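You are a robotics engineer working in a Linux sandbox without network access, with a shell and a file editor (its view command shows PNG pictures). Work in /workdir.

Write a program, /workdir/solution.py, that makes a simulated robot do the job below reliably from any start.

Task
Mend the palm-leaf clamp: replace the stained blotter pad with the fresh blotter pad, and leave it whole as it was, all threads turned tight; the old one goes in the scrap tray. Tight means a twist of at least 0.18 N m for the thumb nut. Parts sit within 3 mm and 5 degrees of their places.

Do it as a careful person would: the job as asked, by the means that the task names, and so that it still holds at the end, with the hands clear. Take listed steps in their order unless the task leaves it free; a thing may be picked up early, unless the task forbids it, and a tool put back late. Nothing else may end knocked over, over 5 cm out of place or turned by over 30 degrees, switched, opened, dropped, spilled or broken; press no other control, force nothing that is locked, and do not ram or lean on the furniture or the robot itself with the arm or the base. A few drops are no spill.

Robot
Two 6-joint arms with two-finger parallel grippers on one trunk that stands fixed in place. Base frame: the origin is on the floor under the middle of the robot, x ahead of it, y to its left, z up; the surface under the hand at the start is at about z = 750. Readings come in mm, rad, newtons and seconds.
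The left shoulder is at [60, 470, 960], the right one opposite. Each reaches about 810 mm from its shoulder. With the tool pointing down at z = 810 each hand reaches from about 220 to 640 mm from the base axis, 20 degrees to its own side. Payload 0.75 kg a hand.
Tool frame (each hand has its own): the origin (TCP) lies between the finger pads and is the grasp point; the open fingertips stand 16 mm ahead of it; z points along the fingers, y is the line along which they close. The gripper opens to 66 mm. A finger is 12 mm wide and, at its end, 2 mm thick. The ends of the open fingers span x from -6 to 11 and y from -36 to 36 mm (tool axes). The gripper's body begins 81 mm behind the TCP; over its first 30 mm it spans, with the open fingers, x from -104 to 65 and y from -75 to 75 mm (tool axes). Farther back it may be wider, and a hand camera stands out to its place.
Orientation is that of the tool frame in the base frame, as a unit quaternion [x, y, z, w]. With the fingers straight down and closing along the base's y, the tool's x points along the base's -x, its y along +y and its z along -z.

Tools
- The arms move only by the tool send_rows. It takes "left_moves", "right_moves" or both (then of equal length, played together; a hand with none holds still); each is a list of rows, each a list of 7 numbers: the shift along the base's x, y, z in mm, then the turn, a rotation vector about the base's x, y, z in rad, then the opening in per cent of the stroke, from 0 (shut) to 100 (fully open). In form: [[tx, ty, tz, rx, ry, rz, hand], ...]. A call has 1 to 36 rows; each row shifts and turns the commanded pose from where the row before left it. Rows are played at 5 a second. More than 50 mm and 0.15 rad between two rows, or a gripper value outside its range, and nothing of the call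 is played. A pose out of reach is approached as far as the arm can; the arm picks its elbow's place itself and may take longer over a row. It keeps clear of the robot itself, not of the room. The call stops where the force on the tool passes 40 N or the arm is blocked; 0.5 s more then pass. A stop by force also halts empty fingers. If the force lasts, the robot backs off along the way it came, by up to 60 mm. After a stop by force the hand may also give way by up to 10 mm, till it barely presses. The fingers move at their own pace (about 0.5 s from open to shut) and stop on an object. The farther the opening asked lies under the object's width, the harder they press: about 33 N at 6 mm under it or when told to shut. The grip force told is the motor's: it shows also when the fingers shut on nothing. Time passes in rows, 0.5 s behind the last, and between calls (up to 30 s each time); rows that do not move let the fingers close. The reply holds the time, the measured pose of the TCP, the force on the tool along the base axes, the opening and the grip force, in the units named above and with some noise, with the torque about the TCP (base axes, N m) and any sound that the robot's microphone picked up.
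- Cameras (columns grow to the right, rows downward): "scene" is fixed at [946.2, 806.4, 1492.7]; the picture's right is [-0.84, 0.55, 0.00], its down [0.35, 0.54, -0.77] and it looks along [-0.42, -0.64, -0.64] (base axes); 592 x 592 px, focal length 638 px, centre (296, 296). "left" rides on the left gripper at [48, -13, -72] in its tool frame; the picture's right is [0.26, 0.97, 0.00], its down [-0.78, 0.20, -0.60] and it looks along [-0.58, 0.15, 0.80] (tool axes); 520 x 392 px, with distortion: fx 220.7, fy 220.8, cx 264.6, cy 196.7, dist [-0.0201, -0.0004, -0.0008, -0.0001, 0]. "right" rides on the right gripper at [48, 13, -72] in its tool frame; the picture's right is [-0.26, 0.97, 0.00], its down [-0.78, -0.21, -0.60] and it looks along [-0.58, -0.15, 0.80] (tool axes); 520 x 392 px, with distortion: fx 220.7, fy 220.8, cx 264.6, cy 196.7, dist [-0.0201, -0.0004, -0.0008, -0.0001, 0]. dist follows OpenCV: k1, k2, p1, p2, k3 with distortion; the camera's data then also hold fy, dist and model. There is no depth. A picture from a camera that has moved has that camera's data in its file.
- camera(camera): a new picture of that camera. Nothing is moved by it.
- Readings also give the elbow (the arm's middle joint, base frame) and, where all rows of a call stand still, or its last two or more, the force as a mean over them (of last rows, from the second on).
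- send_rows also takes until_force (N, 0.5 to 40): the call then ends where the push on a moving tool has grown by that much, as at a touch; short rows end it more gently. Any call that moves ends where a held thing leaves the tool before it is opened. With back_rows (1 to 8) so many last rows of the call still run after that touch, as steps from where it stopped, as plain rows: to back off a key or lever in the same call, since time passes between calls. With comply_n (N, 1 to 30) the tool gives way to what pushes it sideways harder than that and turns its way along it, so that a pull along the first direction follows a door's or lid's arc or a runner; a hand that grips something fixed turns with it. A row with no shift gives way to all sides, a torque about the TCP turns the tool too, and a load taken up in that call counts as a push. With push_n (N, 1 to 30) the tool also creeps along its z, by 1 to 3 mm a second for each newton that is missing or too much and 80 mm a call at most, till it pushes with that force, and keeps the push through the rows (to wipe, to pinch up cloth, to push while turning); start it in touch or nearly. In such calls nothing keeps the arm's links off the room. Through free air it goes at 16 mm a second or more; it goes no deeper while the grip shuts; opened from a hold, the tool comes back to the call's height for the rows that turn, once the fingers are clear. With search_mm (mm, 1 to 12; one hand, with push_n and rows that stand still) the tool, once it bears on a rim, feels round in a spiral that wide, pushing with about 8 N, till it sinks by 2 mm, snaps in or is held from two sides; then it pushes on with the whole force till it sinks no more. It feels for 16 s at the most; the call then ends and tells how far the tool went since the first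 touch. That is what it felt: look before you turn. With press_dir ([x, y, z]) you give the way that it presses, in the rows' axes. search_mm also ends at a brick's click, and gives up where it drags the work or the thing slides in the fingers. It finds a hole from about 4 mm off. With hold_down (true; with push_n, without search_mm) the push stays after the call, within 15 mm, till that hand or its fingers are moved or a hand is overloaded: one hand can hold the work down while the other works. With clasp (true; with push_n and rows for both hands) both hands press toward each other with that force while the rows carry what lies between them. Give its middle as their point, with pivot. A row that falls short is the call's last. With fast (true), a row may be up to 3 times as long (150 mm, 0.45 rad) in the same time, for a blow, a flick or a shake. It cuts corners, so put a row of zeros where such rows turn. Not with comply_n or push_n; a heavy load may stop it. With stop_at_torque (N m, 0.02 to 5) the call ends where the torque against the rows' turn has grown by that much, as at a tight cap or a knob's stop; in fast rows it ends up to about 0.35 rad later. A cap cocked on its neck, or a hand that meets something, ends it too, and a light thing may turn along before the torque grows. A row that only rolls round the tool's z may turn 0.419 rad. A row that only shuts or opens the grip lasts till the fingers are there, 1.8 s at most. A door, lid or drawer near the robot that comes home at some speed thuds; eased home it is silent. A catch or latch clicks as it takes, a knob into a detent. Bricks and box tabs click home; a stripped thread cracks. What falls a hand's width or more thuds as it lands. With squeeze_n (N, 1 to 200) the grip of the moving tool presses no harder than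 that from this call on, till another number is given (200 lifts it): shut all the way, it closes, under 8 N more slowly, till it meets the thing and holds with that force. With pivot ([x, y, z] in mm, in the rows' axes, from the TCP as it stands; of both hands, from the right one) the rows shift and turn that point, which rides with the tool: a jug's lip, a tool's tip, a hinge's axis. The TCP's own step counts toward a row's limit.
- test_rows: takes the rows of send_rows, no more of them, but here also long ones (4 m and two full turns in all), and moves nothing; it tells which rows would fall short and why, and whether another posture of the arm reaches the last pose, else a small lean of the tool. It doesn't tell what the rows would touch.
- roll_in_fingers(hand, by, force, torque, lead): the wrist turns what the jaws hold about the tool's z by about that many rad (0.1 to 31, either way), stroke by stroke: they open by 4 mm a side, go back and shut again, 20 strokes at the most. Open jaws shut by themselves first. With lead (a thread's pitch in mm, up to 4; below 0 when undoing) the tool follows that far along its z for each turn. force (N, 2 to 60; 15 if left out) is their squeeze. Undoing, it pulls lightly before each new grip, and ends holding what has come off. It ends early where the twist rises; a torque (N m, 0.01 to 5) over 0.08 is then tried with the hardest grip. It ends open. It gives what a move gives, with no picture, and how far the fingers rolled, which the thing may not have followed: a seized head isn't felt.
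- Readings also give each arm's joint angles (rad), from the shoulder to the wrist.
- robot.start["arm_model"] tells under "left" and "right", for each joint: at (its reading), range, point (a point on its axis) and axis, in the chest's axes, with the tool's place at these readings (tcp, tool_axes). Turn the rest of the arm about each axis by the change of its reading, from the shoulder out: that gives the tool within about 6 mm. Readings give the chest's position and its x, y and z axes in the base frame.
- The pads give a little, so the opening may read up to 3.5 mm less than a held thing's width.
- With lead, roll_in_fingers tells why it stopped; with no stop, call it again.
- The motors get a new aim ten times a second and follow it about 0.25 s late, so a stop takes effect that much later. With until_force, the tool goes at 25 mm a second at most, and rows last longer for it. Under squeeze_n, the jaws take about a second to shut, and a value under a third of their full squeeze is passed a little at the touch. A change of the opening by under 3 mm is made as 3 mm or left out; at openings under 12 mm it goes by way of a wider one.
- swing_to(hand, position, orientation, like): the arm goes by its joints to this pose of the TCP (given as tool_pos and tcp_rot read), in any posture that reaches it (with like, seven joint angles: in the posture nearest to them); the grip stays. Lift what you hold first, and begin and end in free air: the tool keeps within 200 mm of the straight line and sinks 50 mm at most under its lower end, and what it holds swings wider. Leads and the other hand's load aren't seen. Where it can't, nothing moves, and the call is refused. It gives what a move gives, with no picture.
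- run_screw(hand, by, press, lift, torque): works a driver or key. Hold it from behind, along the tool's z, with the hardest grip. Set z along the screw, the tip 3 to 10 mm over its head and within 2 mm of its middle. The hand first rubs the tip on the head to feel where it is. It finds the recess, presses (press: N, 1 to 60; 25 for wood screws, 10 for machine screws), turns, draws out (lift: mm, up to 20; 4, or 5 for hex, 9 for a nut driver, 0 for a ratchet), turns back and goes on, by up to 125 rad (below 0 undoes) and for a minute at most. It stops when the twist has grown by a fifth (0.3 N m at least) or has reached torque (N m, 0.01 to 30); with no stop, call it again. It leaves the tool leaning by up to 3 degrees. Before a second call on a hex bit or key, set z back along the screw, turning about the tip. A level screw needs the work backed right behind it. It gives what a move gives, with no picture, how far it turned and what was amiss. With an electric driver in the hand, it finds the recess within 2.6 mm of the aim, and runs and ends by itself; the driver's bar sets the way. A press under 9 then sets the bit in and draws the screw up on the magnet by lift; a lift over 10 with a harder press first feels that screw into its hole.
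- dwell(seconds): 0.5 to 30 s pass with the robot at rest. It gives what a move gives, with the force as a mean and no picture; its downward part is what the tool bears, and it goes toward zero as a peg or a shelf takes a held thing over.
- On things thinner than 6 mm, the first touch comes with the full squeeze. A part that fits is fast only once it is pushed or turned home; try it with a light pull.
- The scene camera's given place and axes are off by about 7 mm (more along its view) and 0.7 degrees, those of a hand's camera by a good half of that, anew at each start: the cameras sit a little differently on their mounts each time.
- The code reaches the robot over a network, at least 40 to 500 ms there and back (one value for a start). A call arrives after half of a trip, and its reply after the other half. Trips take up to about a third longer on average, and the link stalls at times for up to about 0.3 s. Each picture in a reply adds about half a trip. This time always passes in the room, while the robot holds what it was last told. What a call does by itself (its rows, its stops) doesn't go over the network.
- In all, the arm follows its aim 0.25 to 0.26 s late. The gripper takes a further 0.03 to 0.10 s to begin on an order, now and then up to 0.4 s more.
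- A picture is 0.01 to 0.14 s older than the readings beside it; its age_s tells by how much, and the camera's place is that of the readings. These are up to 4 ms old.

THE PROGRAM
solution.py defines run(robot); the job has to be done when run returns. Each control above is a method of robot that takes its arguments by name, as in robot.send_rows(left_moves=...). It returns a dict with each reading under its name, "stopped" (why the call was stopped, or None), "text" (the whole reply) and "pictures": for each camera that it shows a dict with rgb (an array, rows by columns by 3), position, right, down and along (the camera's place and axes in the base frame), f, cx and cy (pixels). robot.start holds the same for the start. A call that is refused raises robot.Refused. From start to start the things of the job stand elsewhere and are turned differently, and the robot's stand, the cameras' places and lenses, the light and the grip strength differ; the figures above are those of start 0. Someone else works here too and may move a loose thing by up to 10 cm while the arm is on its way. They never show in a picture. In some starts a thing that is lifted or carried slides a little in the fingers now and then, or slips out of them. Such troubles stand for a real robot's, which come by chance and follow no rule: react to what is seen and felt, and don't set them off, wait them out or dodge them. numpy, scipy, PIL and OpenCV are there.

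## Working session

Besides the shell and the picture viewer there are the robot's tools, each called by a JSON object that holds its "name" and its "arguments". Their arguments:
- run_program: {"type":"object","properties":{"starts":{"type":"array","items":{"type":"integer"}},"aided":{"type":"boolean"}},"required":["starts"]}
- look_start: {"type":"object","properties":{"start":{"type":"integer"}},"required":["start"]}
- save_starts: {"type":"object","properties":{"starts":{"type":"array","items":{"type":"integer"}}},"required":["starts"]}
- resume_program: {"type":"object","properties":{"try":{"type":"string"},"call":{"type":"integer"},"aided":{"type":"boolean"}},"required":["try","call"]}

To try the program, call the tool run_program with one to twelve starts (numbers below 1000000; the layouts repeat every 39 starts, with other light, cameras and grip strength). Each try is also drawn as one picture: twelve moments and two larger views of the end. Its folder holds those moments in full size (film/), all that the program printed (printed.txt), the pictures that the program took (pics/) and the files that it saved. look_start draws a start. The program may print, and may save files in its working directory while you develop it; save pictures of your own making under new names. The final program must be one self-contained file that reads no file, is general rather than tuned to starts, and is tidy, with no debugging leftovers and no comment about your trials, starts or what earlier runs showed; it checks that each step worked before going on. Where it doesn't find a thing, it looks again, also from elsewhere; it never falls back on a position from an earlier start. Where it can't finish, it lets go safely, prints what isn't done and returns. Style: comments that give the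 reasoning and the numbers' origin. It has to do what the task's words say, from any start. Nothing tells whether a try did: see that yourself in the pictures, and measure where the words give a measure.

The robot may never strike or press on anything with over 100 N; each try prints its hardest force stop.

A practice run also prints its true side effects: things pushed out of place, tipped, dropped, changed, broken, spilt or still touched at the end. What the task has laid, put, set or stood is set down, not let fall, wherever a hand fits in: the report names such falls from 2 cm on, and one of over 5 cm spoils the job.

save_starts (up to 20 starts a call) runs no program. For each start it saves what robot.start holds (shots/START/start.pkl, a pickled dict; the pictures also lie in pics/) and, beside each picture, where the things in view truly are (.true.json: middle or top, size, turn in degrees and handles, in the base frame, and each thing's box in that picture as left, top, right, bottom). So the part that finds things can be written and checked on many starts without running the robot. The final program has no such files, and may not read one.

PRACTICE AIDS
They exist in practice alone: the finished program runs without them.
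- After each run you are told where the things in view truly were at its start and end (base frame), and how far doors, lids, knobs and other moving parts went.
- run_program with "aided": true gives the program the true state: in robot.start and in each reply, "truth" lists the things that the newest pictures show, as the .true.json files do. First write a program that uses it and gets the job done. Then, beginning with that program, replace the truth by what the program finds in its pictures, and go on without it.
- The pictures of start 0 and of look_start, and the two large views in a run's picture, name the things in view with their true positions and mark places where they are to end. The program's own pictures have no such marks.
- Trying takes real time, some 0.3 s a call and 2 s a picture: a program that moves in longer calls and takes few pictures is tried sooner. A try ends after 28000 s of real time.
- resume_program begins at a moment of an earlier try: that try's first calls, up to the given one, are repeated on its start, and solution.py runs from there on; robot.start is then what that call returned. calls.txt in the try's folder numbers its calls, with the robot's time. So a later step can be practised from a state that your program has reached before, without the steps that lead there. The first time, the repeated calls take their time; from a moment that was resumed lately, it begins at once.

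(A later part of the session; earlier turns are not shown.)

```bash
cd /workdir && sed -n 440,870p dev/p4_job.py
```

```text
                self.pull_clear(arm, plate, lead)
        self.close_in(arm, self.clamp if plate in self.clamp.plates else plate, lambda: raised(grasp(), gap), 1.0)
        # Too deep, the fingers would take the plate below as well; they may still sink as they shut.
        margin = 0.4 * plate.height - 2
        for _ in range(5):
            arm.come_down(raised(grasp(), gap), gap)
            aside, above = arm.miss(grasp())
            if aside < 2.5 and abs(above) < margin:
                arm.grip(plate)
                if arm.miss(grasp())[1] > -margin - 0.3:
                    return self.lift(arm, plate)
                arm.fingers(STROKE)
        raise arm.astray(f"the fingers don't come to rest beside the {plate.name}")

    def bring_near(self, arm, plate):
        """Lay the plate where this arm can take it in the best way, if it doesn't lie so.  Before that, one
        that has fallen is laid flat, and nuts that it has pushed into the lanes are put back."""
        if plate.askew:
            helper = self.nearest(plate.middle())
            self.take_plate(helper, plate)
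            self.put_aside(helper)
        for nut in self.nuts:
            if nut in self.placed and np.any(np.all(np.abs(nut.middle()[:2] - self.lanes) < LANE + 10, 1)):
                self.stand_up(nut)
        if self.plate_grasp(arm, plate, plate.pose, GRASPS[:1]) is None:
            helper = self.nearest(plate.middle())
            self.take_plate(helper, plate)
            self.set_down(helper, self.passing_spot(plate, [arm, helper]))

    def sight_posts(self, arm, hover):
        """What the hand holds hides the posts, so they are sighted beforehand, from the very pose in
        which it will be put on.  Gives the arm's joint errors as they are there."""
        last = None
        for attempt in range(6):
            if attempt == 0 or arm.miss(hover())[0] > 15:
                self.travel(arm, raised(hover(), 30))
            else:
                arm.move(raised(hover(), 8), hover(), step=8.0)
            view = arm.view()
            if not arm.locate(self.clamp, view=view):
                self.see(arm, self.clamp)
                continue
            self.clamp.pose = on_posts(view, arm.camera(view), self.clamp)
            read = arm.forward(view.joints) @ inverse(arm.forward(view.joints + arm.error)) @ self.clamp.pose
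            posts = apply(read, [(x, 0, POST_TOP) for x in self.clamp.bare_posts()])
            if last is not None and np.abs(posts - last)[:, :2].max() < 1.0:
                return arm.error.copy()
            last = posts
        raise Mishap("the posts aren't seen clearly")

    def holes_height(self, arm):
        """Look at the held plate: how high its underside is at the higher of its holes, over the table."""
        arm.check_hold()
        return apply(inverse(self.clamp.pose) @ arm.held_pose(), [(-POST_AT, 0, 0), (POST_AT, 0, 0)])[:, 2].max()

    def put_on_posts(self, arm, plate):
        """Come down from just over the posts; the plate's height then tells whether they have gone in.
        A post that rubs tips the plate in the fingers till it wedges, so it is levelled stage by stage."""
        def target(height, offset=(0, 0)):
            return self.placing(arm, self.clamp.at(*offset, height))

        seat = self.clamp.top()
        self.travel(arm, target(POST_TOP + 15))
        for offset in AIMS:
            if not arm.check_hold():
                raise Mishap(f"the {plate.name} isn't made out in the fingers")
            arm.aim(target(POST_TOP + 5, offset), 0.8)
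            arm.come_down(target(POST_TOP + 5, offset), 11.0, touch=True)
            before, height = POST_TOP - 0.5, self.holes_height(arm)
            while seat + 2.5 < height < before - 2:
                arm.move(target(max(height - 13, seat - 2), offset), step=4.0, touch=True)
                before, height = height, self.holes_height(arm)
            if height < seat + 4:
                break
            arm.rise(POST_TOP + 18 - height, 5.0, touch=True)
        else:
            raise Mishap(f"the {plate.name} doesn't go onto the posts")
        arm.release(plate)
        self.clamp.plates.append(plate)
        self.clamp.place_parts()
        arm.withdraw()
        if not arm.locate(self.clamp):
            self.lost = plate
            raise Mishap(f"the {plate.name} isn't seen in its place")

    # ---- nuts

    def turning(self, arm, nut):
        """The two headings between which the hand turns the nut, lower one first, and its lean.
        Upright it rolls by half turns.  At a far post it leans outward, which holds for a quarter turn."""
        point = self.clamp.at(nut.post, 0, POST_TOP + NUT_HEIGHT)[:3, 3]
        if arm.leaning(point, arm.heading, NUT_DEPTH, 0.0) is not None:
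            return arm.heading - np.pi / 2, arm.heading + np.pi / 2, 0.0
        outward = arm.outward(point)
        T = arm.leaning(point, outward + np.pi / 4, NUT_DEPTH, 0.6, EASY_REACH + 4)
        if T is None:
            raise Failure(f"the {nut.name} is out of reach")
        return outward - np.pi / 4, outward + np.pi / 4, np.arccos(-T[2, 2])

    def turn(self, arm, T, P, angle):
        """Turn the hand from the pose T about the axis of a nut at P."""
        count = int(abs(angle) / (0.4 if upright(T) else 0.13)) + 1
        arm.sweep([turned(T, P[:3, 3], a) for a in np.linspace(0, angle, count + 1)])

    def grip_nut(self, arm, nut, heading, lean):
        """With the open fingers beside the nut: a grip off its axis would drag the clamp about."""
        for within in np.linspace(1.2, 2.0, 8):
            self.see(arm, nut)
            G = nut.grasp(heading, lean)
            aside, above = arm.miss(G)
            if aside < within and abs(above) < 2.8:
                return arm.grip(nut)
            if aside > 9:
                break
            arm.come_down(G)
        raise arm.astray(f"the fingers don't come to rest beside the {nut.name}")

    def approach_nut(self, arm, nut, heading, lean):
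        def hover():
            if nut in self.placed and not self.has_room(arm, nut.grasp(heading, lean), nut, -2):
                raise Mishap(f"the {nut.name} has moved to where the hand has no room")
            return raised(nut.grasp(heading, lean), 6)

        self.close_in(arm, nut, hover, 1.5)
        arm.come_down(hover(), 6)
        self.grip_nut(arm, nut, heading, lean)

    def stroke(self, arm, nut, start, end, lean):
        """Turn the gripped nut from one heading to the other."""
        self.turn(arm, nut.grasp(start, lean), nut.pose, end - start)
        if not arm.grips(nut):
            raise Mishap(f"the fingers have slid off the {nut.name}")
        nut.turns += (end - start) / (2 * np.pi)
        nut.rest = self.clamp.nut_height(nut)

    def new_grip(self, arm, nut, start, end, lean):
        """Open, turn back from the end of a stroke to its start, and grip again."""
        arm.fingers(nut.width + 22)
        self.turn(arm, nut.grasp(end, lean), nut.pose, start - end)
        self.grip_nut(arm, nut, start, lean)

    def comes_off(self, arm, limit=HELD_FAST):
        """Pull ever harder, by some 3 N a step: the soft arm rises only if no thread holds the nut.
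        From about 13 N on, the clamp would shift on the table."""
        before = arm.tool()
        for lead in np.arange(1.0, 18):
            arm.move(raised(before, lead), touch=True)
            if arm.miss(before)[1] > 3.5:
                return True
            if arm.push() < -limit:
                break
        arm.move(before, touch=True)
        arm.relax()
        return False

    def unscrew(self, arm, nut):
        """Turns beyond the thread's end do no harm, but a pull on a fast nut drags the clamp."""
        low, high, lean = self.turning(arm, nut)
        self.clamp.place_parts()
        self.approach_nut(arm, nut, low, lean)
        due = max(THREAD_TURNS, nut.turns) + 0.49
        for _ in range(int((THREAD_TURNS + 4) * 2 * np.pi / (high - low))):
            self.stroke(arm, nut, low, high, lean)
            if nut.turns > due:
                before = arm.tool()
                if self.comes_off(arm, HELD_FAST + 2 * (nut.turns - THREAD_TURNS)):     # the arm may be a stiff one
                    nut.pose = arm.tool() @ inverse(before) @ nut.pose
                    return self.lift(arm, nut)
                due = nut.turns + 0.99
            self.new_grip(arm, nut, low, high, lean)
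        raise Mishap(f"the {nut.name} doesn't come off")

    def take_nut(self, arm, nut, lean=None):
        """Take a loose nut, with this lean if one is given, from whichever side has room.  One that has
        toppled is taken across its axis, with the lean from which the hand can tip it up farthest."""
        choices = [[(share * arm.heading, slant if lean is None else lean) for share, slant in NUT_GRASPS]]
        axis = nut.pose[:3, 2]
        if axis[2] < 0.95:
            toward = np.arctan2(axis[1], axis[0]) if axis[2] > -0.95 else arm.heading
            half_turns = np.round((arm.heading - toward) / np.pi)
            tip = np.arccos(axis[2]) * (-1) ** half_turns
            best = np.clip(np.mean(LEANS) - tip / 2, *LEANS)
            slants = sorted(np.r_[best, -0.3, 0.0, 0.25, 0.45], key=lambda slant: abs(slant - best))
            choices.insert(0, [(toward + np.pi * half_turns, slant) for slant in slants])
        for way, spare in ((way, spare) for ways in choices for spare in (6, 1) for way in ways):
            G = nut.grasp(*way)
            if all(np.any(np.greater(apart(G, T), (8, 0.1))) for T in self.failed) and self.has_room(arm, G, nut, spare):
                self.failed.append(G)
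                self.approach_nut(arm, nut, *way)
                self.failed = []
                return self.lift(arm, nut)
        self.lost, self.failed = nut, []        # so it is looked at anew, and moved to a better place
        raise Mishap(f"the hand can't get at the {nut.name}")

    def stand_up(self, nut):
        """Bring a fallen nut upright onto a free spot.  Tipped to within 39 degrees, it drops onto its
        collar; from upside down that takes two goes, by way of its rim."""
        for _ in range(6):
            arm, stood = self.nearest(nut.pose[:3, 3]), nut.pose[2, 2] > 0.95
            self.take_nut(arm, nut)
            self.put_aside(arm)
            if arm.locate(nut, 30) and stood and nut.pose[2, 2] > 0.95:
                nut.askew, nut.rest, nut.pose = False, TABLE, flat(*nut.pose[:2, 3], TABLE, 0.0)
                return
        raise Mishap(f"the {nut.name} doesn't stand up")

    def start_thread(self, arm, nut):
        """Take the nut to its post, press it on lightly and turn it, till a pull shows that the thread has it."""
        low, high, lean = self.turning(arm, nut)

        def over_post():
            return nut.grasp(high, lean, self.clamp.at(nut.post, 0, POST_TOP + 5))

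        error = self.sight_posts(arm, over_post)
        self.take_nut(arm, nut, lean)
        arm.error = error
        for offset in AIMS:
            self.travel(arm, raised(over_post(), 15))
            if not arm.check_hold():
                raise Mishap(f"the {nut.name} isn't made out in the fingers")
            P = self.clamp.at(nut.post + offset[0], offset[1], POST_TOP + 5)
            T = pose(p=(P - over_post() @ arm.hold)[:3, 3]) @ over_post()
            arm.aim(T, 0.9)
            arm.come_down(T, 8.5, touch=True)
            self.turn(arm, raised(T, -8.5), P, low - high)
            if not self.comes_off(arm):
                break
        else:
            raise Mishap(f"the {nut.name} doesn't take its thread")
        arm.held = None
        nut.turns = THREAD_TURNS - (high - low) / (2 * np.pi)
        self.clamp.nuts.append(nut)
        self.clamp.place_parts()
        self.new_grip(arm, nut, high, low, lean)

    def tighten(self, arm, nut):
        """Run the gripped nut down by quarter turns.  What the wrist reads while it runs freely is
        friction; what it reads beyond that is the twist, which is brought up in ever shorter steps
        till two readings agree, or till it grows no more because the fingers slip."""
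        low, high, lean = self.turning(arm, nut)
        readings, most = [], 0.0
        for _ in range(int((THREAD_TURNS + 3) * 2 * np.pi / (high - low))):
            heading, twists = high, [0.0] * 3
            while heading > low + 1e-3:
                step = (TIGHT - most) / SEAT_STIFFNESS * (2 if nut.turns > 0.7 else 1)
                step = min(np.clip(step, 0.15, np.pi / 2), heading - low)
                self.stroke(arm, nut, heading, heading - step, lean)
                heading -= step
                readings.append(arm.torque())
                twists.append(readings[-1] - (np.median(readings[:12]) if len(readings) > 8 else WRIST_FRICTION))
                most = max(*twists[-2:], 0.7 * most)
                slipping = np.mean(twists[-4:]) > TIGHT_ENOUGH and twists[-1] < twists[-4] + 0.02
                if min(twists[-2:]) > TIGHT or slipping:
                    return
            self.new_grip(arm, nut, high, low, lean)
        raise Mishap(f"the {nut.name} doesn't get tight")

    # ---- the steps; each begins with empty hands and goes on from wherever a mishap has left things

    def take_nut_off(self, nut):
        if nut in self.clamp.nuts:
            self.unscrew(self.owner(nut), nut)
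            self.put_aside(self.owner(nut))
        elif nut.askew:
            self.stand_up(nut)

    def pile_up(self, plate):
        self.bring_near(self.worker, plate)
        self.take_plate(self.worker, plate)
        self.put_on_pile(self.worker)

    def in_tray(self, plate):
        corners = apply(inverse(self.tray.pose) @ plate.pose, plate.corners())
        return np.all(np.abs(corners) < (TRAY[0] / 2, TRAY[1] / 2, TRAY[2]))

    def scrap(self, plate):
        if not self.in_tray(plate):
            arm = self.nearest(self.tray.pose[:3, 3])
            self.bring_near(arm, plate)
            self.take_plate(arm, plate)
            self.set_down(arm, pose(p=(0, 0, TRAY_FLOOR)), self.tray)
        if not self.in_tray(plate):
            raise Mishap(f"the {plate.name} doesn't lie in the tray")

    def put_plate_on(self, plate):
        arm = self.worker
        if plate not in self.clamp.plates:
            self.bring_near(arm, plate)
            error = self.sight_posts(arm, lambda: self.plate_grasp(arm, plate, self.clamp.at(0, 0, POST_TOP + 5)))
            self.take_plate(arm, plate)
            arm.error = error
            self.put_on_posts(arm, plate)

    def put_nut_on(self, nut):
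        arm = self.owner(nut)
        if nut.askew or nut.turns >= THREAD_TURNS:      # it may have fallen, even onto its post
            self.take_nut_off(nut)
        if nut in self.clamp.nuts:
            self.approach_nut(arm, nut, *self.turning(arm, nut)[1:])
        else:
            self.start_thread(arm, nut)
        self.tighten(arm, nut)
        arm.release(nut)
        nut.turns = 0.0
        self.see(arm, nut)
        if nut.pose[2, 3] > self.clamp.nut_height(nut) + 2.5:
            nut.turns = (nut.pose[2, 3] - self.clamp.nut_height(nut)) / PITCH
            self.take_nut_off(nut)
            raise Mishap(f"the {nut.name} jammed before it was down")
        arm.withdraw()

    def finish(self):
        self.travel(self.worker, hand_pose(self.clamp.pose[:3, 3] + (-60, 30 * self.worker.side, 210), 0.0))
        self.see(self.worker, self.clamp)
        self.park(self.worker)

    # ---- mishaps

    def look_round(self, things):
        """Look for the things round where they were: from where the hand is, and then from two sides
        of the first one.  Gives those that aren't seen."""
        arm, (x, y) = self.active, things[0].pose[:2, 3]
        x = np.clip(x - 60, STAND[0] + 70, self.clamp.pose[0, 3] - 110)
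        for station in (None, (70 * arm.side, arm.heading), (0, 0.0)):
            if things and station:
                self.travel(arm, hand_pose((x, y + station[0], TABLE + 200), station[1]))
            things = [thing for thing in things if not self.look_for(arm, thing, 130, np.pi / 2 if thing.askew else 0.3)]
        return things

    def on_post(self, thing, P, within=7):
        P = inverse(self.clamp.pose) @ P
        return (isinstance(thing, Nut) and P[2, 2] > 0.97 and abs(P[2, 3] - POST_TOP + 3) < within
                and np.hypot(P[0, 3] - thing.post, P[1, 3]) < within)

    def find_again(self, thing):
        """A part that has fallen onto its posts is left there.  Elsewhere it may have pushed others about;
        one that it hides is looked for when its turn comes."""
        if isinstance(thing, (Plate, Nut)):
            self.strike_off(thing)
            thing.askew = True
        self.lost = thing
        if self.look_round([thing]):
            arm = self.nearest(thing.pose[:3, 3])
            self.search(thing, [arm, self.other(arm)])
        if self.on_post(thing, thing.pose, 25):     # only a close look tells
            arm = self.owner(thing)
            self.travel(arm, raised(thing.grasp(*self.turning(arm, thing)[1:]), 40))
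            self.see(arm, thing)
        self.lost = None
        P = inverse(self.clamp.pose) @ thing.pose
        if self.on_post(thing, thing.pose):
            thing.askew = False
            self.clamp.nuts.append(thing)
        elif (isinstance(thing, Plate) and P[2, 2] > 0.999
              and np.all(np.abs(P[:3, 3] - self.clamp.top() * UP) < (9, 9, 5))):
            thing.askew = False
            self.clamp.plates.append(thing)
        elif thing.askew:
            others = [other for other in self.nuts + self.pile[-1:] if other in self.placed
                      and np.all(np.abs(other.middle() - thing.middle())[:2]
                                 < (120, (thing.length + other.length) / 2 + 60))]
            self.placed.append(thing)
            for other in others and self.look_round(others):
                if isinstance(other, Nut):
                    other.askew = True
                    self.look_round([other])
        self.clamp.place_parts()

    def empty_hands(self):
        arm = self.active
        arm.fingers(arm.opening)        # gives the fingers time to shut on nothing
        if arm.held and arm.grips(arm.held) and not self.on_post(arm.held, arm.held_pose()):     # the thread may have it
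            self.shunned.append(arm.held_pose()[:2, 3])
            arm.rise(30, 5.0, touch=True)
            self.put_aside(arm)
        else:
            if arm.held:
                arm.held.pose, self.lost, arm.held = arm.held_pose(), arm.held, None
            arm.fingers(STROKE)
            arm.rise(60)

    def recover(self):
        """Get back to empty hands, with every thing's place known."""
        lost = self.lost
        if lost and self.active.held:       # the mark that a load was bound for
            self.lost = None
        self.empty_hands()
        for thing in {self.lost, lost} - {None}:
            self.find_again(thing)

    def give_up(self):
        """Put down what is held, on a free spot or else where the hand stands, and take the hand away."""
        arm = self.active
        for way_out in (self.empty_hands, lambda: arm.held and self.lower(arm), lambda: self.park(arm)):
            try:
                way_out()
            except (Failure, *self.mishaps) as trouble:
                print(f"On the way out: {trouble}.")

    @staticmethod
    def lower(arm):
        while arm.held_pose()[2, 3] > TABLE + 3 and arm.push() < BLOCKED:
            arm.rise(-8, touch=True)
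        arm.release(arm.held)
        arm.withdraw()

    def attempt(self, step, *things):
        for count in range(TRIES):
            try:
                if count:
                    self.recover()
                return step(*things)
            except self.mishaps as mishap:
                print(f"Trying again: {mishap}.")
        raise Failure(f"{TRIES} tries weren't enough")

    def work(self):
        try:
            while self.steps:
                self.attempt(*self.steps[0][1:])
                self.steps.pop(0)
        except Failure as failure:
            print(f"Giving up: {failure}.  Not done: " + "; ".join(step[0] for step in self.steps) + ".")
            self.give_up()


def run(robot):
    Job(robot).work()
```

```bash
cd /workdir && cat dev/p2_vis.py
```

```text
# ---------------------------------------------------------------- shapes

class Shape:
    """Points along a thing's edges with their directions, and the boxes that can hide them.
    The origin is the middle of the underside, and x runs along the thing."""

    def __init__(self, tolerance=1.0):
        self.lines, self.boxes, self.drums = [], [], []
        self.tolerance = tolerance      # pixels by which an edge may miss and still count as met

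    def line(self, a, b, weight=1.0, spacing=4.0):
        a, b = np.array(a, float), np.array(b, float)
        length = np.linalg.norm(b - a)
        along = (b - a) / length
        steps = np.linspace(3, length - 3, max(2, int(length / spacing)))[:, None]    # corners are blurred
        self.lines.append((a + steps * along, np.tile(along, (len(steps), 1)), weight))

    def circle(self, centre, radius, count, weight=1.0, start=0.0, span=2 * np.pi):
        angle = start + (np.arange(count) + 0.5) * span / count
        cos, sin, zero = np.cos(angle), np.sin(angle), np.zeros(count)
        self.lines.append((centre + radius * np.c_[cos, sin, zero], np.c_[-sin, cos, zero], weight))

    def rectangle(self, length, width, z, weight=1.0):
        corners = np.array([(-1, -1), (1, -1), (1, 1), (-1, 1), (-1, -1)]) * (length / 2, width / 2)
        for k in range(4):
            self.line((*corners[k], z), (*corners[k + 1], z), weight, 2.5 if k % 2 else 5.0)

    def box(self, length, width, low, high, x=0.0):
        self.boxes.append((np.array([x - length / 2, -width / 2, low]), np.array([x + length / 2, width / 2, high])))

    def drum(self, radius, low, high, eye):
        """A cylinder round the z axis: its rims, and its two sides as the eye sees them."""
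        for z in (low, high):
            self.circle((0, 0, z), radius, int(3.5 * radius))
        distance = np.hypot(*eye[:2])
        for angle in np.array([-1, 1]) * np.arccos(radius / distance) if distance > radius else []:
            side = rot(angle * UP) @ (eye * (1, 1, 0)) * radius / distance
            self.line(side + (low - 2) * UP, side + (high + 2) * UP, spacing=2.5)
        self.drums.append((radius, low, high))

    def seen_from(self, eye):
        """Points, directions, weights and line numbers of what the boxes and drums don't hide."""
        points, along = (np.vstack([line[k] for line in self.lines]) for k in (0, 1))
        number = np.concatenate([[k] * len(line[0]) for k, line in enumerate(self.lines)])
        weight = np.array([line[2] for line in self.lines])[number]
        ray = eye - points
        ray[np.abs(ray) < 1e-9] = 1e-9
        seen = np.ones(len(points), bool)
        for low, high in self.boxes:
            a, b = (low + 0.05 - points) / ray, (high - 0.05 - points) / ray
            enter, leave = np.minimum(a, b).max(1), np.maximum(a, b).min(1)
            seen &= (leave <= np.maximum(enter, 0)) | (enter >= 1)
        for radius, low, high in self.drums:
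            enter, leave = np.sort((np.array([[low + 0.05], [high - 0.05]]) - points[:, 2]) / ray[:, 2], 0)
            nearest = np.clip(-(points * ray)[:, :2].sum(1) / (ray ** 2)[:, :2].sum(1), np.maximum(enter, 0), leave)
            seen &= (leave <= 0) | (np.hypot(*(points + nearest[:, None] * ray)[:, :2].T) > radius - 0.1)
        return points[seen], along[seen], weight[seen], number[seen]


class Thing:
    """A box-shaped thing that is told from the others by its colour."""

    def __init__(self, name, colour, length, width, height):
        self.name, self.colour = name, colour
        self.length, self.width, self.height = length, width, height
        self.pose = None        # where it was last seen
        self.rest = TABLE       # the height of what it lies on
        self.askew = False      # it has fallen, and may lie at any height and tilt
        self.twin = None        # another thing that looks the same

    def face(self):
        """Colour, length, width, foot and top of the part that it is found by."""
        return self.colour, self.length, self.width, 0.0, self.height

    def outline(self, eye):
        """The border of that part's colour, anticlockwise: a side that faces the eye ends at its foot."""
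        _, length, width, foot, top = self.face()
        shape = Shape(2.0)
        corners = np.array([(-1, -1), (1, -1), (1, 1), (-1, 1), (-1, -1)]) * (length / 2, width / 2)
        for a, b in zip(corners, corners[1:]):
            middle = (a + b) / 2
            z = foot if (eye[:2] - middle) @ middle > 0 else top
            shape.line((*a, z), (*b, z), spacing=3.0 if a[0] == b[0] else 6.0)
        return shape

    def shape(self, eye):
        shape = Shape()
        shape.rectangle(self.length, self.width, self.height)
        shape.rectangle(self.length, self.width, 0.0, 0.3)     # the foot is soft with shadow
        shape.box(self.length, self.width, 0.0, self.height)
        return shape

    def narrowest(self):
        """The least width by which the fingers may get it."""
        return self.width

    def corners(self):
        return np.array([(x * self.length / 2, y * self.width / 2, z * self.height)
                         for x in (-1, 1) for y in (-1, 1) for z in (0, 1)])

    def hull(self):
        """Points all along its long edges, which the lens bends."""
        return np.linspace(*self.corners().reshape(2, 4, 3), 30).reshape(-1, 3)

    def foot(self, P):
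        """The height of its lowest point, if it is at P."""
        return apply(P, self.hull())[:, 2].min()

    def middle(self):
        return apply(self.pose, (0, 0, self.height / 2))

    def meets(self, points, margin=2.0, boxes=None):
        """For each point, whether it comes within the margin of the thing."""
        local = apply(inverse(self.pose), points)
        return np.any([np.all((local > low - margin) & (local < high + margin), 1)
                       for low, high in boxes or self.shape(UP).boxes], 0)

    def rests_on(self, other, T):
        return Thing.meets(other, apply(T, self.hull()), 7, [other.corners()[[0, -1]]]).any()

    def could_be_seen(self, T, eye, others):
        """Whether, at T, it would rest on something and the others wouldn't hide it from the eye."""
        sight = np.linspace(apply(T, self.height / 2 * UP), eye, 200)
        rests = abs(self.foot(T) - TABLE) < 7 or any(self.rests_on(other, T) for other in others)
        return rests and not any(other.meets(sight, 0).any() for other in others)


class Tray(Thing):
    def meets(self, points, margin=2.0):
        over_floor = np.all(np.abs(apply(inverse(self.pose), points)[:, :2]) < np.divide(TRAY[:2], 2) - 4 - margin, 1)
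        return super().meets(points, margin) & ~over_floor


class Plate(Thing):
    def __init__(self, name, colour, width, height):
        super().__init__(name, colour, LENGTH, width, height)

    def shape(self, eye):
        shape = super().shape(eye)
        for x in (-POST_AT, POST_AT):
            shape.circle((x, 0, self.height), HOLE_RADIUS, 12)
        return shape

    def attitudes(self):
        """It may lean on something with either long edge."""
        return [pose(rot([roll, 0, 0])) for roll in (0.0, 0.6, -0.6, 1.2, -1.2)]


class Nut(Thing):
    def __init__(self, name, post):
        super().__init__(name, "gold", 2 * NUT_RADIUS, 2 * NUT_RADIUS, NUT_HEIGHT)
        self.post = post        # where its post stands along the clamp
        self.turns = 0.0        # how far it is undone

    def face(self):
        """Upright, its top is an even gold.  The rest mirrors, but is always poor in blue."""
        return ("brass", 24.0, 24.0, 0.0, 10.0) if self.askew else super().face()

    def outline(self, eye):
        shape = Shape(1.7)                                      # the rim is knurled
        if self.askew:      # the convex hull of its edges, as the eye sees them
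            points = np.vstack([line[0] for line in self.shape(eye).lines])
            rays = (points - eye) @ Rotation.align_vectors([eye - 10 * UP], [UP])[0].as_matrix()
            hull = points[cv2.convexHull((rays[:, :2] / rays[:, 2:]).astype("f4") * 1e3, returnPoints=False)[:, 0]]
            along = np.roll(hull, -1, 0) - hull
            shape.lines.append((hull + along / 2, along / np.linalg.norm(along, axis=1)[:, None], 1.0))
        else:
            shape.circle((0, 0, NUT_HEIGHT), NUT_RADIUS, 48)
        return shape

    def shape(self, eye):
        shape = Shape(0.6 + 110 / np.linalg.norm(eye) if self.askew else 1.7)
        shape.circle((0, 0, NUT_HEIGHT), BORE_RADIUS, 12)
        if self.askew:
            shape.circle((0, 0, 0), BORE_RADIUS + 0.4, 12)
            shape.drum(NUT_RADIUS, COLLAR_HEIGHT, NUT_HEIGHT, eye)
            shape.drum(COLLAR_RADIUS, 0.0, COLLAR_HEIGHT, eye)
        else:
            shape.circle((0, 0, NUT_HEIGHT), NUT_RADIUS, 48)
        return shape

    def attitudes(self):
        """It comes to rest upright, on the edges of collar and disc, on its rim or upside down."""
        tilts = [np.zeros(3), np.array([np.pi, 0, 0])]
        tilts += [tilt * np.array([np.cos(a), np.sin(a), 0])
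                  for tilt in (0.87, np.pi / 2) for a in np.arange(10) * np.pi / 5]
        return [pose(rot(tilt), 10 * UP) @ pose(p=-10 * UP) for tilt in tilts]

    def grasp(self, heading, lean, P=None):
        """The hand on the middle of its disc, were it at P; the fingertips stay 3 mm over what it lies on."""
        P = self.pose if P is None else P
        point = apply(P, (NUT_HEIGHT + COLLAR_HEIGHT) / 2 * UP)
        point[2] = max(point[2], self.foot(P) + 8.5) + 6 * abs(np.sin(lean))
        return hand_pose(point, heading, lean, NUT_DEPTH)

    def narrowest(self):
        return self.height if self.askew else self.width

    def rests_on(self, other, T):
        """Unlike a plate, it can't overhang."""
        return other.meets(np.array([(*apply(T, self.height / 2 * UP)[:2], self.foot(T) - 2)]), 6).any()

    def meets(self, points, margin=2.0):
        return np.linalg.norm(points - self.middle(), axis=1) < NUT_RADIUS + 1 + margin

    def hull(self):
        return np.array([(radius * np.cos(a), radius * np.sin(a), z) for a in np.arange(24) * np.pi / 12
                         for radius, z in ((COLLAR_RADIUS, 0), (NUT_RADIUS, COLLAR_HEIGHT), (NUT_RADIUS, NUT_HEIGHT))])


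class Clamp(Thing):
    def __init__(self, plates, nuts):
        super().__init__("clamp", None, BED[0], BED[1], POST_TOP)
        self.plates, self.nuts = plates, nuts       # what is on it now, from the bed up

    def top(self):
        return BED[2] + sum(plate.height for plate in self.plates)

    def at(self, along, across, height):
        return self.pose @ pose(p=(along, across, height))

    def nut_height(self, nut):
        return TABLE + self.top() + PITCH * np.clip(nut.turns, 0, THREAD_TURNS)

    def place_parts(self):
        """Give what is on the clamp the poses that follow from the clamp's own."""
        z = BED[2]
        for plate in self.plates:
            plate.pose, z = self.at(0, 0, z), z + plate.height
        for nut in self.nuts:
            nut.rest = self.nut_height(nut)
            nut.pose = self.at(nut.post, 0, nut.rest - TABLE)

    def corners(self):
        return super().corners() * (1, 1, 1 + NUT_HEIGHT / POST_TOP * bool(self.nuts))

    def face(self):
        plate = self.plates[-1]
        return plate.colour, LENGTH, plate.width, self.top() - plate.height, self.top()

    def shape(self, eye):
        # The plates have play on the posts, so the top one decides; its edges are the surest to be seen.
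        shape = Shape()
        shape.rectangle(BED[0], BED[1], BED[2], 0.3)
        shape.rectangle(BED[0], BED[1], 0.0, 0.15)
        shape.box(BED[0], BED[1], 0.0, BED[2])
        z = BED[2]
        for plate in self.plates:
            if z == BED[2] or plate.width > self.plates[0].width:
                shape.rectangle(LENGTH, plate.width, z, 0.6 if plate is self.plates[-1] else 0.15)
            shape.rectangle(LENGTH, plate.width, z + plate.height, 1.0 if plate is self.plates[-1] else 0.15)
            shape.box(LENGTH, plate.width, z, z + plate.height)
            z += plate.height
        for nut in self.nuts:
            shape.box(nut.length, nut.width, z, z + NUT_HEIGHT + THREAD_TURNS * PITCH, nut.post)
        for x in self.bare_posts():
            shape.circle((x, 0, z), HOLE_RADIUS, 24)
            shape.box(1.7 * POST_RADIUS, 1.7 * POST_RADIUS, z, POST_TOP, x)
        return shape

    def bare_posts(self):
        return [x for x in (-POST_AT, POST_AT) if all(nut.post != x for nut in self.nuts)]

    def post_outline(self, x, eye):
        """Two lines across the view of the post, and the far side of its chamfer."""
        shape, across = Shape(), np.cross(UP, eye - (x, 0, 0))
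        shape.circle((x, 0, POST_TOP - 0.6), POST_RADIUS, 12, start=np.arctan2(across[1], across[0]), span=np.pi)
        for side in POST_RADIUS * np.outer((-1, 1), across / np.linalg.norm(across)):
            shape.line(side + (x, 0, self.top() - 2), side + (x, 0, POST_TOP + 1), spacing=1.5)
        return shape


# ---------------------------------------------------------------- pictures

# Colours are told by the logarithms r = ln(R / G), b = ln(B / G) and v = mean ln(RGB), of
# which r and b barely change with the light.  Each limit lies between the colour's own
# values and those of the wooden table (r = 0.21, b = -0.18, v = 4.8).
COLOURS = {
    "red": lambda r, b, v: ramp(r + b, 0.1, 0.3) * ramp(r, 0.1, 0.2),
    "white": lambda r, b, v: ramp(b - r, -0.22, -0.1) * ramp(b - r, 0.35, 0.2) * ramp(v, 4.5, 4.9),
    "blue": lambda r, b, v: ramp(b - r, 0.15, 0.35) * ramp(v, 3.4, 3.8),
    "yellow": lambda r, b, v: ramp(r + b, -0.12, -0.24) * ramp(r - b, 0.12, 0.22) * ramp(v, 3.2, 3.5),
    "glare": lambda r, b, v: ramp(v - r - 0.8 * b, 5.38, 5.46),     # brass that mirrors a lamp is cream to white
    "gold": lambda *logs: np.maximum(COLOURS["yellow"](*logs), COLOURS["glare"](*logs)),
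    "brass": lambda r, b, v: np.maximum(ramp(b, -0.35, -0.55), COLOURS["glare"](r, b, v)),
    "green": lambda r, b, v: ramp(r + b, -0.04, -0.09) * ramp(np.abs(r - b), 0.3, 0.2) * ramp(v, 3.4, 3.8),
    "wood": lambda r, b, v: ramp(r - b, 0.14, 0.24) * ramp(np.abs(r + b), 0.25, 0.15) * ramp(v, 3.7, 4.0),
}

# One finger in the tool frame, with x counted from the axis that the hand turns about and y from
# its inner face: the three edges that the hand's camera sees (tip, back and outer) and the
# corners of all that it hides.
FINGER_EDGES = [((6.4, 0, TIP), (-0.2, 0, TIP), 8),
                ((-2.5, 0.33, 13.3), (-23.2, 5.94, -43.3), 20),
                ((8.86, 3.43, 13.8), (15.82, 18.16, -20.7), 20)]
FINGER_HULL = np.array([(8.3, 0, TIP), (-1.3, 0, TIP), (-25.6, 6.6, -50), (-41, 10, -70), (-41, 60, -70),
                        (24, 60, -40), (21, 22, -22), (17.7, 22.1, -25), (8.3, 2.2, TIP)])


class View:
    """One picture of a hand's camera.  Points are given in the camera's frame."""

    def __init__(self, picture, joints, gap):
        self.joints, self.gap = joints, gap
        self.rgb = picture["rgb"].astype("f4")
        self.focus = np.array([picture["f"], picture.get("fy", picture["f"])])
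        self.centre = np.array([picture["cx"], picture["cy"]])
        self.lens = picture.get("dist", np.zeros(5))
        log = np.log(cv2.GaussianBlur(self.rgb, (0, 0), 0.8) + 10)
        self.logs = log[..., 0] - log[..., 1], log[..., 2] - log[..., 1], log.mean(2)
        self.clear = np.pad(np.ones(np.subtract(log.shape[:2], 6), "u1"), 3)

    def colour(self, name):
        return COLOURS[name](*self.logs).astype("f4")

    def project(self, points):
        x, y = np.moveaxis(points[..., :2] / np.maximum(points[..., 2:], 1e-3), -1, 0)
        k1, k2, p1, p2, _ = self.lens
        r2 = np.minimum(x * x + y * y, 4)       # the lens model folds back far outside the picture
        gain = 1 + k1 * r2 + k2 * r2 * r2
        bent = np.stack([x * gain + 2 * p1 * x * y + p2 * (r2 + 2 * x * x),
                         y * gain + 2 * p2 * x * y + p1 * (r2 + 2 * y * y)], -1)
        return np.clip(bent * self.focus + self.centre, -3000, 3000)

    def cover(self, points):
        """Leave out the part of the picture that these points span."""
        if np.any(points[:, 2] > 2):
            hull = cv2.convexHull(self.project(points[points[:, 2] > 2]).round().astype("i4"))
            cv2.fillConvexPoly(self.clear, hull, 0)
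            cv2.polylines(self.clear, [hull], True, 0, 7)

    def sample(self, image, pixels, how=cv2.INTER_LINEAR):
        if not pixels.size:
            return np.zeros(pixels.shape[:-1] + image.shape[2:])
        grid = pixels.reshape(len(pixels), -1, 2).astype("f4")
        values = cv2.remap(image, grid, None, how, borderMode=cv2.BORDER_REPLICATE)
        return values.reshape(pixels.shape[:-1] + image.shape[2:])

    def shows(self, points):
        return (points[..., 2] > 15) & (self.sample(self.clear, self.project(points), cv2.INTER_NEAREST) > 0)

    def from_above(self, colour, camera, xs, ys, z):
        """A map of the level plane at z: +1 where it has the colour, -1 where not, 0 where unseen."""
        x, y = np.meshgrid(xs, ys)
        points = apply(inverse(camera), np.dstack([x, y, np.full_like(x, z)]))
        return (2 * self.sample(self.colour(colour), self.project(points)) - 1) * self.shows(points)

    def edges(self, image, pixels, normals, reach, falling):
        """Offset along each normal, to a fraction of a pixel, and strength of the best edge near by."""
        steps = np.arange(-reach - 1.5, reach + 1.51, 0.5)
        sideways = np.array([-1, 0, 1.0])[:, None] * (normals[:, ::-1] * (-1, 1))[:, None, None]
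        grid = pixels[:, None, None] + steps[:, None, None] * normals[:, None, None] + sideways
        profile = self.sample(image, grid, cv2.INTER_CUBIC).mean(2)
        slope = (profile[:, :-4] - profile[:, 4:]) / 2
        slope = np.maximum(slope, 0) if falling else np.linalg.norm(slope, axis=2)
        before, here, after, steps = slope[:, :-2], slope[:, 1:-1], slope[:, 2:], steps[3:-3]
        peaks = here * ((here >= before) & (here >= after))
        best = np.argmax(peaks * (1 - 0.5 * (steps / reach) ** 2), 1)
        rows = np.arange(len(best))
        a, b, c = before[rows, best], here[rows, best], after[rows, best]
        return steps[best] + 0.25 * np.clip((a - c) / np.minimum(a - 2 * b + c, -1e-6), -1, 1), peaks[rows, best]


def fit(view, shape_from, place, x, prior, image, reaches, falling=False):
    """Move the numbers x until the shape, put into the camera's frame by place(x), lies on the
    picture's edges.  The last six of x are the shape's own, and prior is the inverse covariance
    of x about zero.  With falling, only edges count where the image drops toward the outside.
    Gives x, its inverse covariance, and the shares of the shape's main lines that met an edge:
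    of those that tell where it lies lengthwise, and of those that tell it crosswise."""
    for reach in reaches:
        T = place(x)
        eye = inverse(T)[:3, 3]
        shape = shape_from(eye)
        points, along, weight, number = shape.seen_from(eye)
        seen = view.shows(apply(T, points))
        if np.sum(weight[seen] >= 1) < 15:
            return x, prior, np.zeros(2)
        points, along, weight, number = points[seen], along[seen], weight[seen], number[seen]
        pixels = view.project(apply(T, points))
        tangents = view.project(apply(T, points + 0.1 * along)) - pixels
        normals = tangents[:, ::-1] * (-1, 1) / (np.linalg.norm(tangents, axis=1)[:, None] + 1e-12)
        # Two lines under 3 pixels apart blur into each other.
        blurred = (np.abs(pixels[:, None] - pixels).sum(2) + 1e3 * (number[:, None] == number)).min(1) < 3
        main, weight = weight >= 1, weight * np.where(blurred, 0.1, 1.0)
        offset, strength = view.edges(image, pixels, normals, reach, falling)
        sharp = np.clip(strength / (0.2 if falling else 12.0), 0, 1) ** 2
        found = pixels + offset[:, None] * normals

        def misses(x):
            return ((view.project(apply(place(x), points)) - found) * normals).sum(1)

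        miss = misses(x)
        J = np.array([(misses(x + 1e-5 * unit) - miss) / 1e-5 for unit in np.eye(len(x))]).T
        for scale in (0.6, 0.4, 0.3, 0.25):     # stray edges are weighed down step by step
            w = weight * sharp / (1 + (miss / (scale * reach)) ** 2) ** 2
            information = J.T @ (J * w[:, None]) + prior
            step = -np.linalg.solve(information, J.T @ (w * miss) + prior @ x)
            x, miss = x + step, miss + J @ step
    say = np.abs(J[:, -6:-4]) * (main * weight)[:, None]
    met = (np.abs(miss) < shape.tolerance + 1.5 * blurred) & (sharp > 0.1)
    return x, information, met @ say / (say.sum(0) + 0.05)


def match(view, thing, place, x, prior, expected):
    """Fit first to the border of the thing's colour, which can't be mistaken from far off, then
    to all its edges, which are exact but lie close together.  A long thing's far end hardly tells
    where it lies lengthwise, and the near hole draws the fit in from 2 mm only, so several starts
    are tried, also round the expected x.  Gives x, its inverse covariance and a score up to 1."""
    name, length, width, _, top = thing.face()
    colour = cv2.GaussianBlur(view.colour(name), (0, 0), 0.7)
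    x = fit(view, thing.outline, place, x, prior / 4, colour, (24, 12, 6, 4), True)[0]
    lengthwise, starts, shifts, fits = np.eye(len(x))[-6], [x, expected], [0], []
    if not isinstance(thing, Nut):
        starts, shifts = starts + [x + (expected - x) * lengthwise], [0, -3, 3, -6, 6, -10, 10]
    for shift in shifts:
        for start in starts:
            fits.append(fit(view, thing.shape, place, start + shift * lengthwise, prior, view.rgb, (4, 3, 2, 2)))
        if max(shares.min() for *_, shares in fits) > 0.9:
            break
    x, information, shares = max(fits, key=lambda f: f[2].mean() - f[0] @ prior @ f[0] / 400)
    # All plates have the same edges; only the colour tells which one it is.
    face = apply(place(x), [(a * length, b * width, top) for a in np.linspace(-0.35, 0.35, 15) for b in (-0.3, 0, 0.3)])
    hues = np.r_[view.sample(colour, view.project(face))[view.shows(face)], 0.5]
    wrong_way_up = isinstance(thing, Nut) and collar_shows(view, place(x))
    return x, information, 0.0 if wrong_way_up else min(shares.mean(), 0.4 + hues.mean())


def collar_shows(view, T):
    """Upside down, a nut shows all the edges of an upright one, but also its collar, where the top should be
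    even.  The logarithm of the brightness changes by over 0.6 a mm at that, and by under 0.25 in a reflection."""
    eye = inverse(T)[:3, 3]
    x, y = np.meshgrid(*[np.arange(-11, 11.1, 0.5)] * 2)
    points = apply(T, np.dstack([x, y, np.full_like(x, NUT_HEIGHT)]))
    top = view.shows(points) & (np.abs(np.hypot(x, y) - 8) < 3)
    slope = np.hypot(*np.gradient(view.sample(view.logs[2], view.project(points)), 0.5))
    return eye[2] > 0.6 * np.linalg.norm(eye) and np.sum(slope[top] > 0.42) > 0.1 * top.sum()


def contrast(view, image, T, shape, offsets):
    """For each offset, the contrast along the shape's lines; as a root, so that a faint edge
    all along outweighs a glint."""
    points, along, _, _ = shape.seen_from(inverse(T)[:3, 3])
    if view.shows(apply(T, points)).mean() < 0.7:
        return -np.linalg.norm(offsets, axis=1)
    tangents = view.project(apply(T, points + 0.1 * along)) - view.project(apply(T, points))
    normals = tangents[:, ::-1] * (-1, 1) / np.linalg.norm(tangents, axis=1)[:, None]
    pixels = view.project(apply(T, points + offsets[:, None]))
    step = np.atleast_3d(view.sample(image, pixels + normals) - view.sample(image, pixels - normals))
    return np.sqrt(np.linalg.norm(step, axis=2)).mean(1)


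def on_posts(view, camera, clamp):
    """The clamp's pose, moved so that its posts lie where the picture shows them: the plates,
    which give most of its edges, have 1.3 mm of play.  The far post only tells the turn."""
    T = inverse(camera) @ clamp.pose
    eye = inverse(T)[:3, 3]
    x, *others = sorted(clamp.bare_posts(), key=lambda x: abs(x - eye[0]))
    steps = np.linspace(-3, 3, 61)
    grid = np.array([(dx, dy, 0) for dx in steps for dy in steps])
    if np.hypot(eye[0] - x, eye[1]) < 0.3 * (eye[2] - POST_TOP):
        # End on, it shows the two rims of its chamfer; an even grey within tells them from the hole's rim.
        rims = Shape()
        rims.circle((x, 0, POST_TOP), POST_FLAT, 20)
        rims.circle((x, 0, POST_TOP - 1), POST_RADIUS + 0.2, 20)
        within = grid[np.linalg.norm(grid, axis=1) < 0.7 * POST_FLAT][::17] + (x, 0, POST_TOP)
        uneven = view.sample(view.rgb, view.project(apply(T, within + grid[:, None]))).std(1)
        score = contrast(view, view.rgb, T, rims, grid) - np.sqrt(np.linalg.norm(uneven, axis=1))
    else:       # aslant it glints, and only its want of colour gives a clean outline
        score = contrast(view, np.minimum(view.logs[0], 0.6), T, clamp.post_outline(x, eye), grid)
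    near, turn = grid[score.argmax()], 0.0
    if others and POST_TOP - clamp.top() > 10:
        line = np.outer(steps, (0, 1, 0)) + (near[0], 0, 0)
        far = line[contrast(view, view.rgb, T, clamp.post_outline(others[0], eye), line).argmax()]
        turn = (far[1] - near[1]) / (others[0] - x)
    return clamp.pose @ flat(x + near[0], near[1], 0, turn) @ pose(p=(-x, 0, 0))


def candidates(view, camera, thing, rest, around, radius, yaws):
    """Scores and poses of the three likeliest patches of the thing's colour and size within the radius."""
    colour, length, width, _, top = thing.face()
    cell = 1.0 if length < 50 else 2.0
    half = int((length / 2 + 14) / cell)
    steps = cell * np.arange(-half - int(radius / cell), half + int(radius / cell) + 1)
    seen = view.from_above(colour, camera, around[0] + steps, around[1] + steps, rest + top).astype("f4")
    x, y = np.meshgrid(*[cell * np.arange(-half, half + 1)] * 2)
    inner = steps[half:-half]
    scores = []
    for yaw in yaws:
        along, across = x * np.cos(yaw) + y * np.sin(yaw), y * np.cos(yaw) - x * np.sin(yaw)
        beyond = np.maximum(np.abs(along) - length / 2, np.abs(across) - width / 2)
        if isinstance(thing, Nut):
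            beyond = np.hypot(x, y) - width / 2
        inside, border = beyond < 0, (beyond > 2) & (beyond < 10)
        # A perfect patch scores 1.6; a wide sheet of the same colour only 0.4.
        pattern = (inside / inside.sum() - 0.6 * border / border.sum()).astype("f4")
        scores.append(cv2.matchTemplate(seen, pattern, cv2.TM_CCORR))
    score = np.max(scores, 0) - 0.05 * np.hypot(*np.meshgrid(inner, inner)) / radius
    patches = []
    for _ in range(3):
        row, column = np.unravel_index(score.argmax(), score.shape)
        if score[row, column] < 0.3:
            break
        yaw = yaws[np.argmax([layer[row, column] for layer in scores])]
        patches.append((score[row, column], flat(around[0] + inner[column], around[1] + inner[row], rest, yaw)))
        score[np.hypot(*np.meshgrid(inner - inner[column], inner - inner[row])) < 0.3 * length + 15] = 0
    return patches


def find_mount(views, nominal):
    """The camera's true pose in the tool frame, from where the fingers stand in its pictures.
    Nothing else is black in all of them."""
    view, grey = views[0], np.max([view.rgb.mean(2) for view in views], 0)
    points, normals = [], []
    for side in (-1, 1):
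        inside = view.project(apply(inverse(nominal), (2, side * (view.gap / 2 + 5), -10)))
        for a, b, count in FINGER_EDGES:
            points.append((np.linspace(a, b, count) + (0, view.gap / 2, 0)) * (1, side, 1))
            pixels = view.project(apply(inverse(nominal), points[-1]))
            across = np.gradient(pixels, axis=0)[:, ::-1] * (-1, 1)
            inward = np.sign(((inside - pixels) * across).sum(1))
            normals.append(across * (inward / np.linalg.norm(across, axis=1))[:, None])
    points, normals = np.vstack(points), np.vstack(normals)

    def mount(x):
        return pose(p=x[:3]) @ nominal @ pose(rot(x[3:]))

    # Of all shifts, begin with the one that has black 4 pixels inside the edges and light outside.
    shifts = np.stack(np.meshgrid(*[np.arange(-14, 15, 2.0)] * 3), -1).reshape(-1, 3)
    pixels, light = view.project(apply(inverse(nominal), points - shifts[:, None])), ramp(grey, 45, 90).astype("f4")
    score = (view.sample(light, pixels - 4 * normals) - view.sample(light, pixels + 4 * normals)).mean(1)
    x = np.r_[shifts[score.argmax()], np.zeros(3)]
    prior = np.diag(1 / np.repeat([3.5, 0.004], 3) ** 2)      # how far the mounts are said to be off
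    for reach in (6, 3, 2.5):
        pixels = view.project(apply(inverse(mount(x)), points))
        offset, strength = view.edges(grey, pixels, normals, reach, True)
        found = pixels + offset[:, None] * normals

        def misses(x):
            return ((view.project(apply(inverse(mount(x)), points)) - found) * normals).sum(1)

        for _ in range(4):
            miss = misses(x)
            J = np.array([(misses(x + 1e-5 * unit) - miss) / 1e-5 for unit in np.eye(6)]).T
            w = 8 * (strength > 5) / (1 + (6 * miss / reach) ** 2)
            x = x - np.linalg.solve(J.T @ (J * w[:, None]) + prior, J.T @ (w * miss) + prior @ x)
    if np.mean((np.abs(miss) < 1) & (strength > 5)) < 0.8:
        raise Mishap("the fingers aren't made out in the pictures")
    return mount(x)
```

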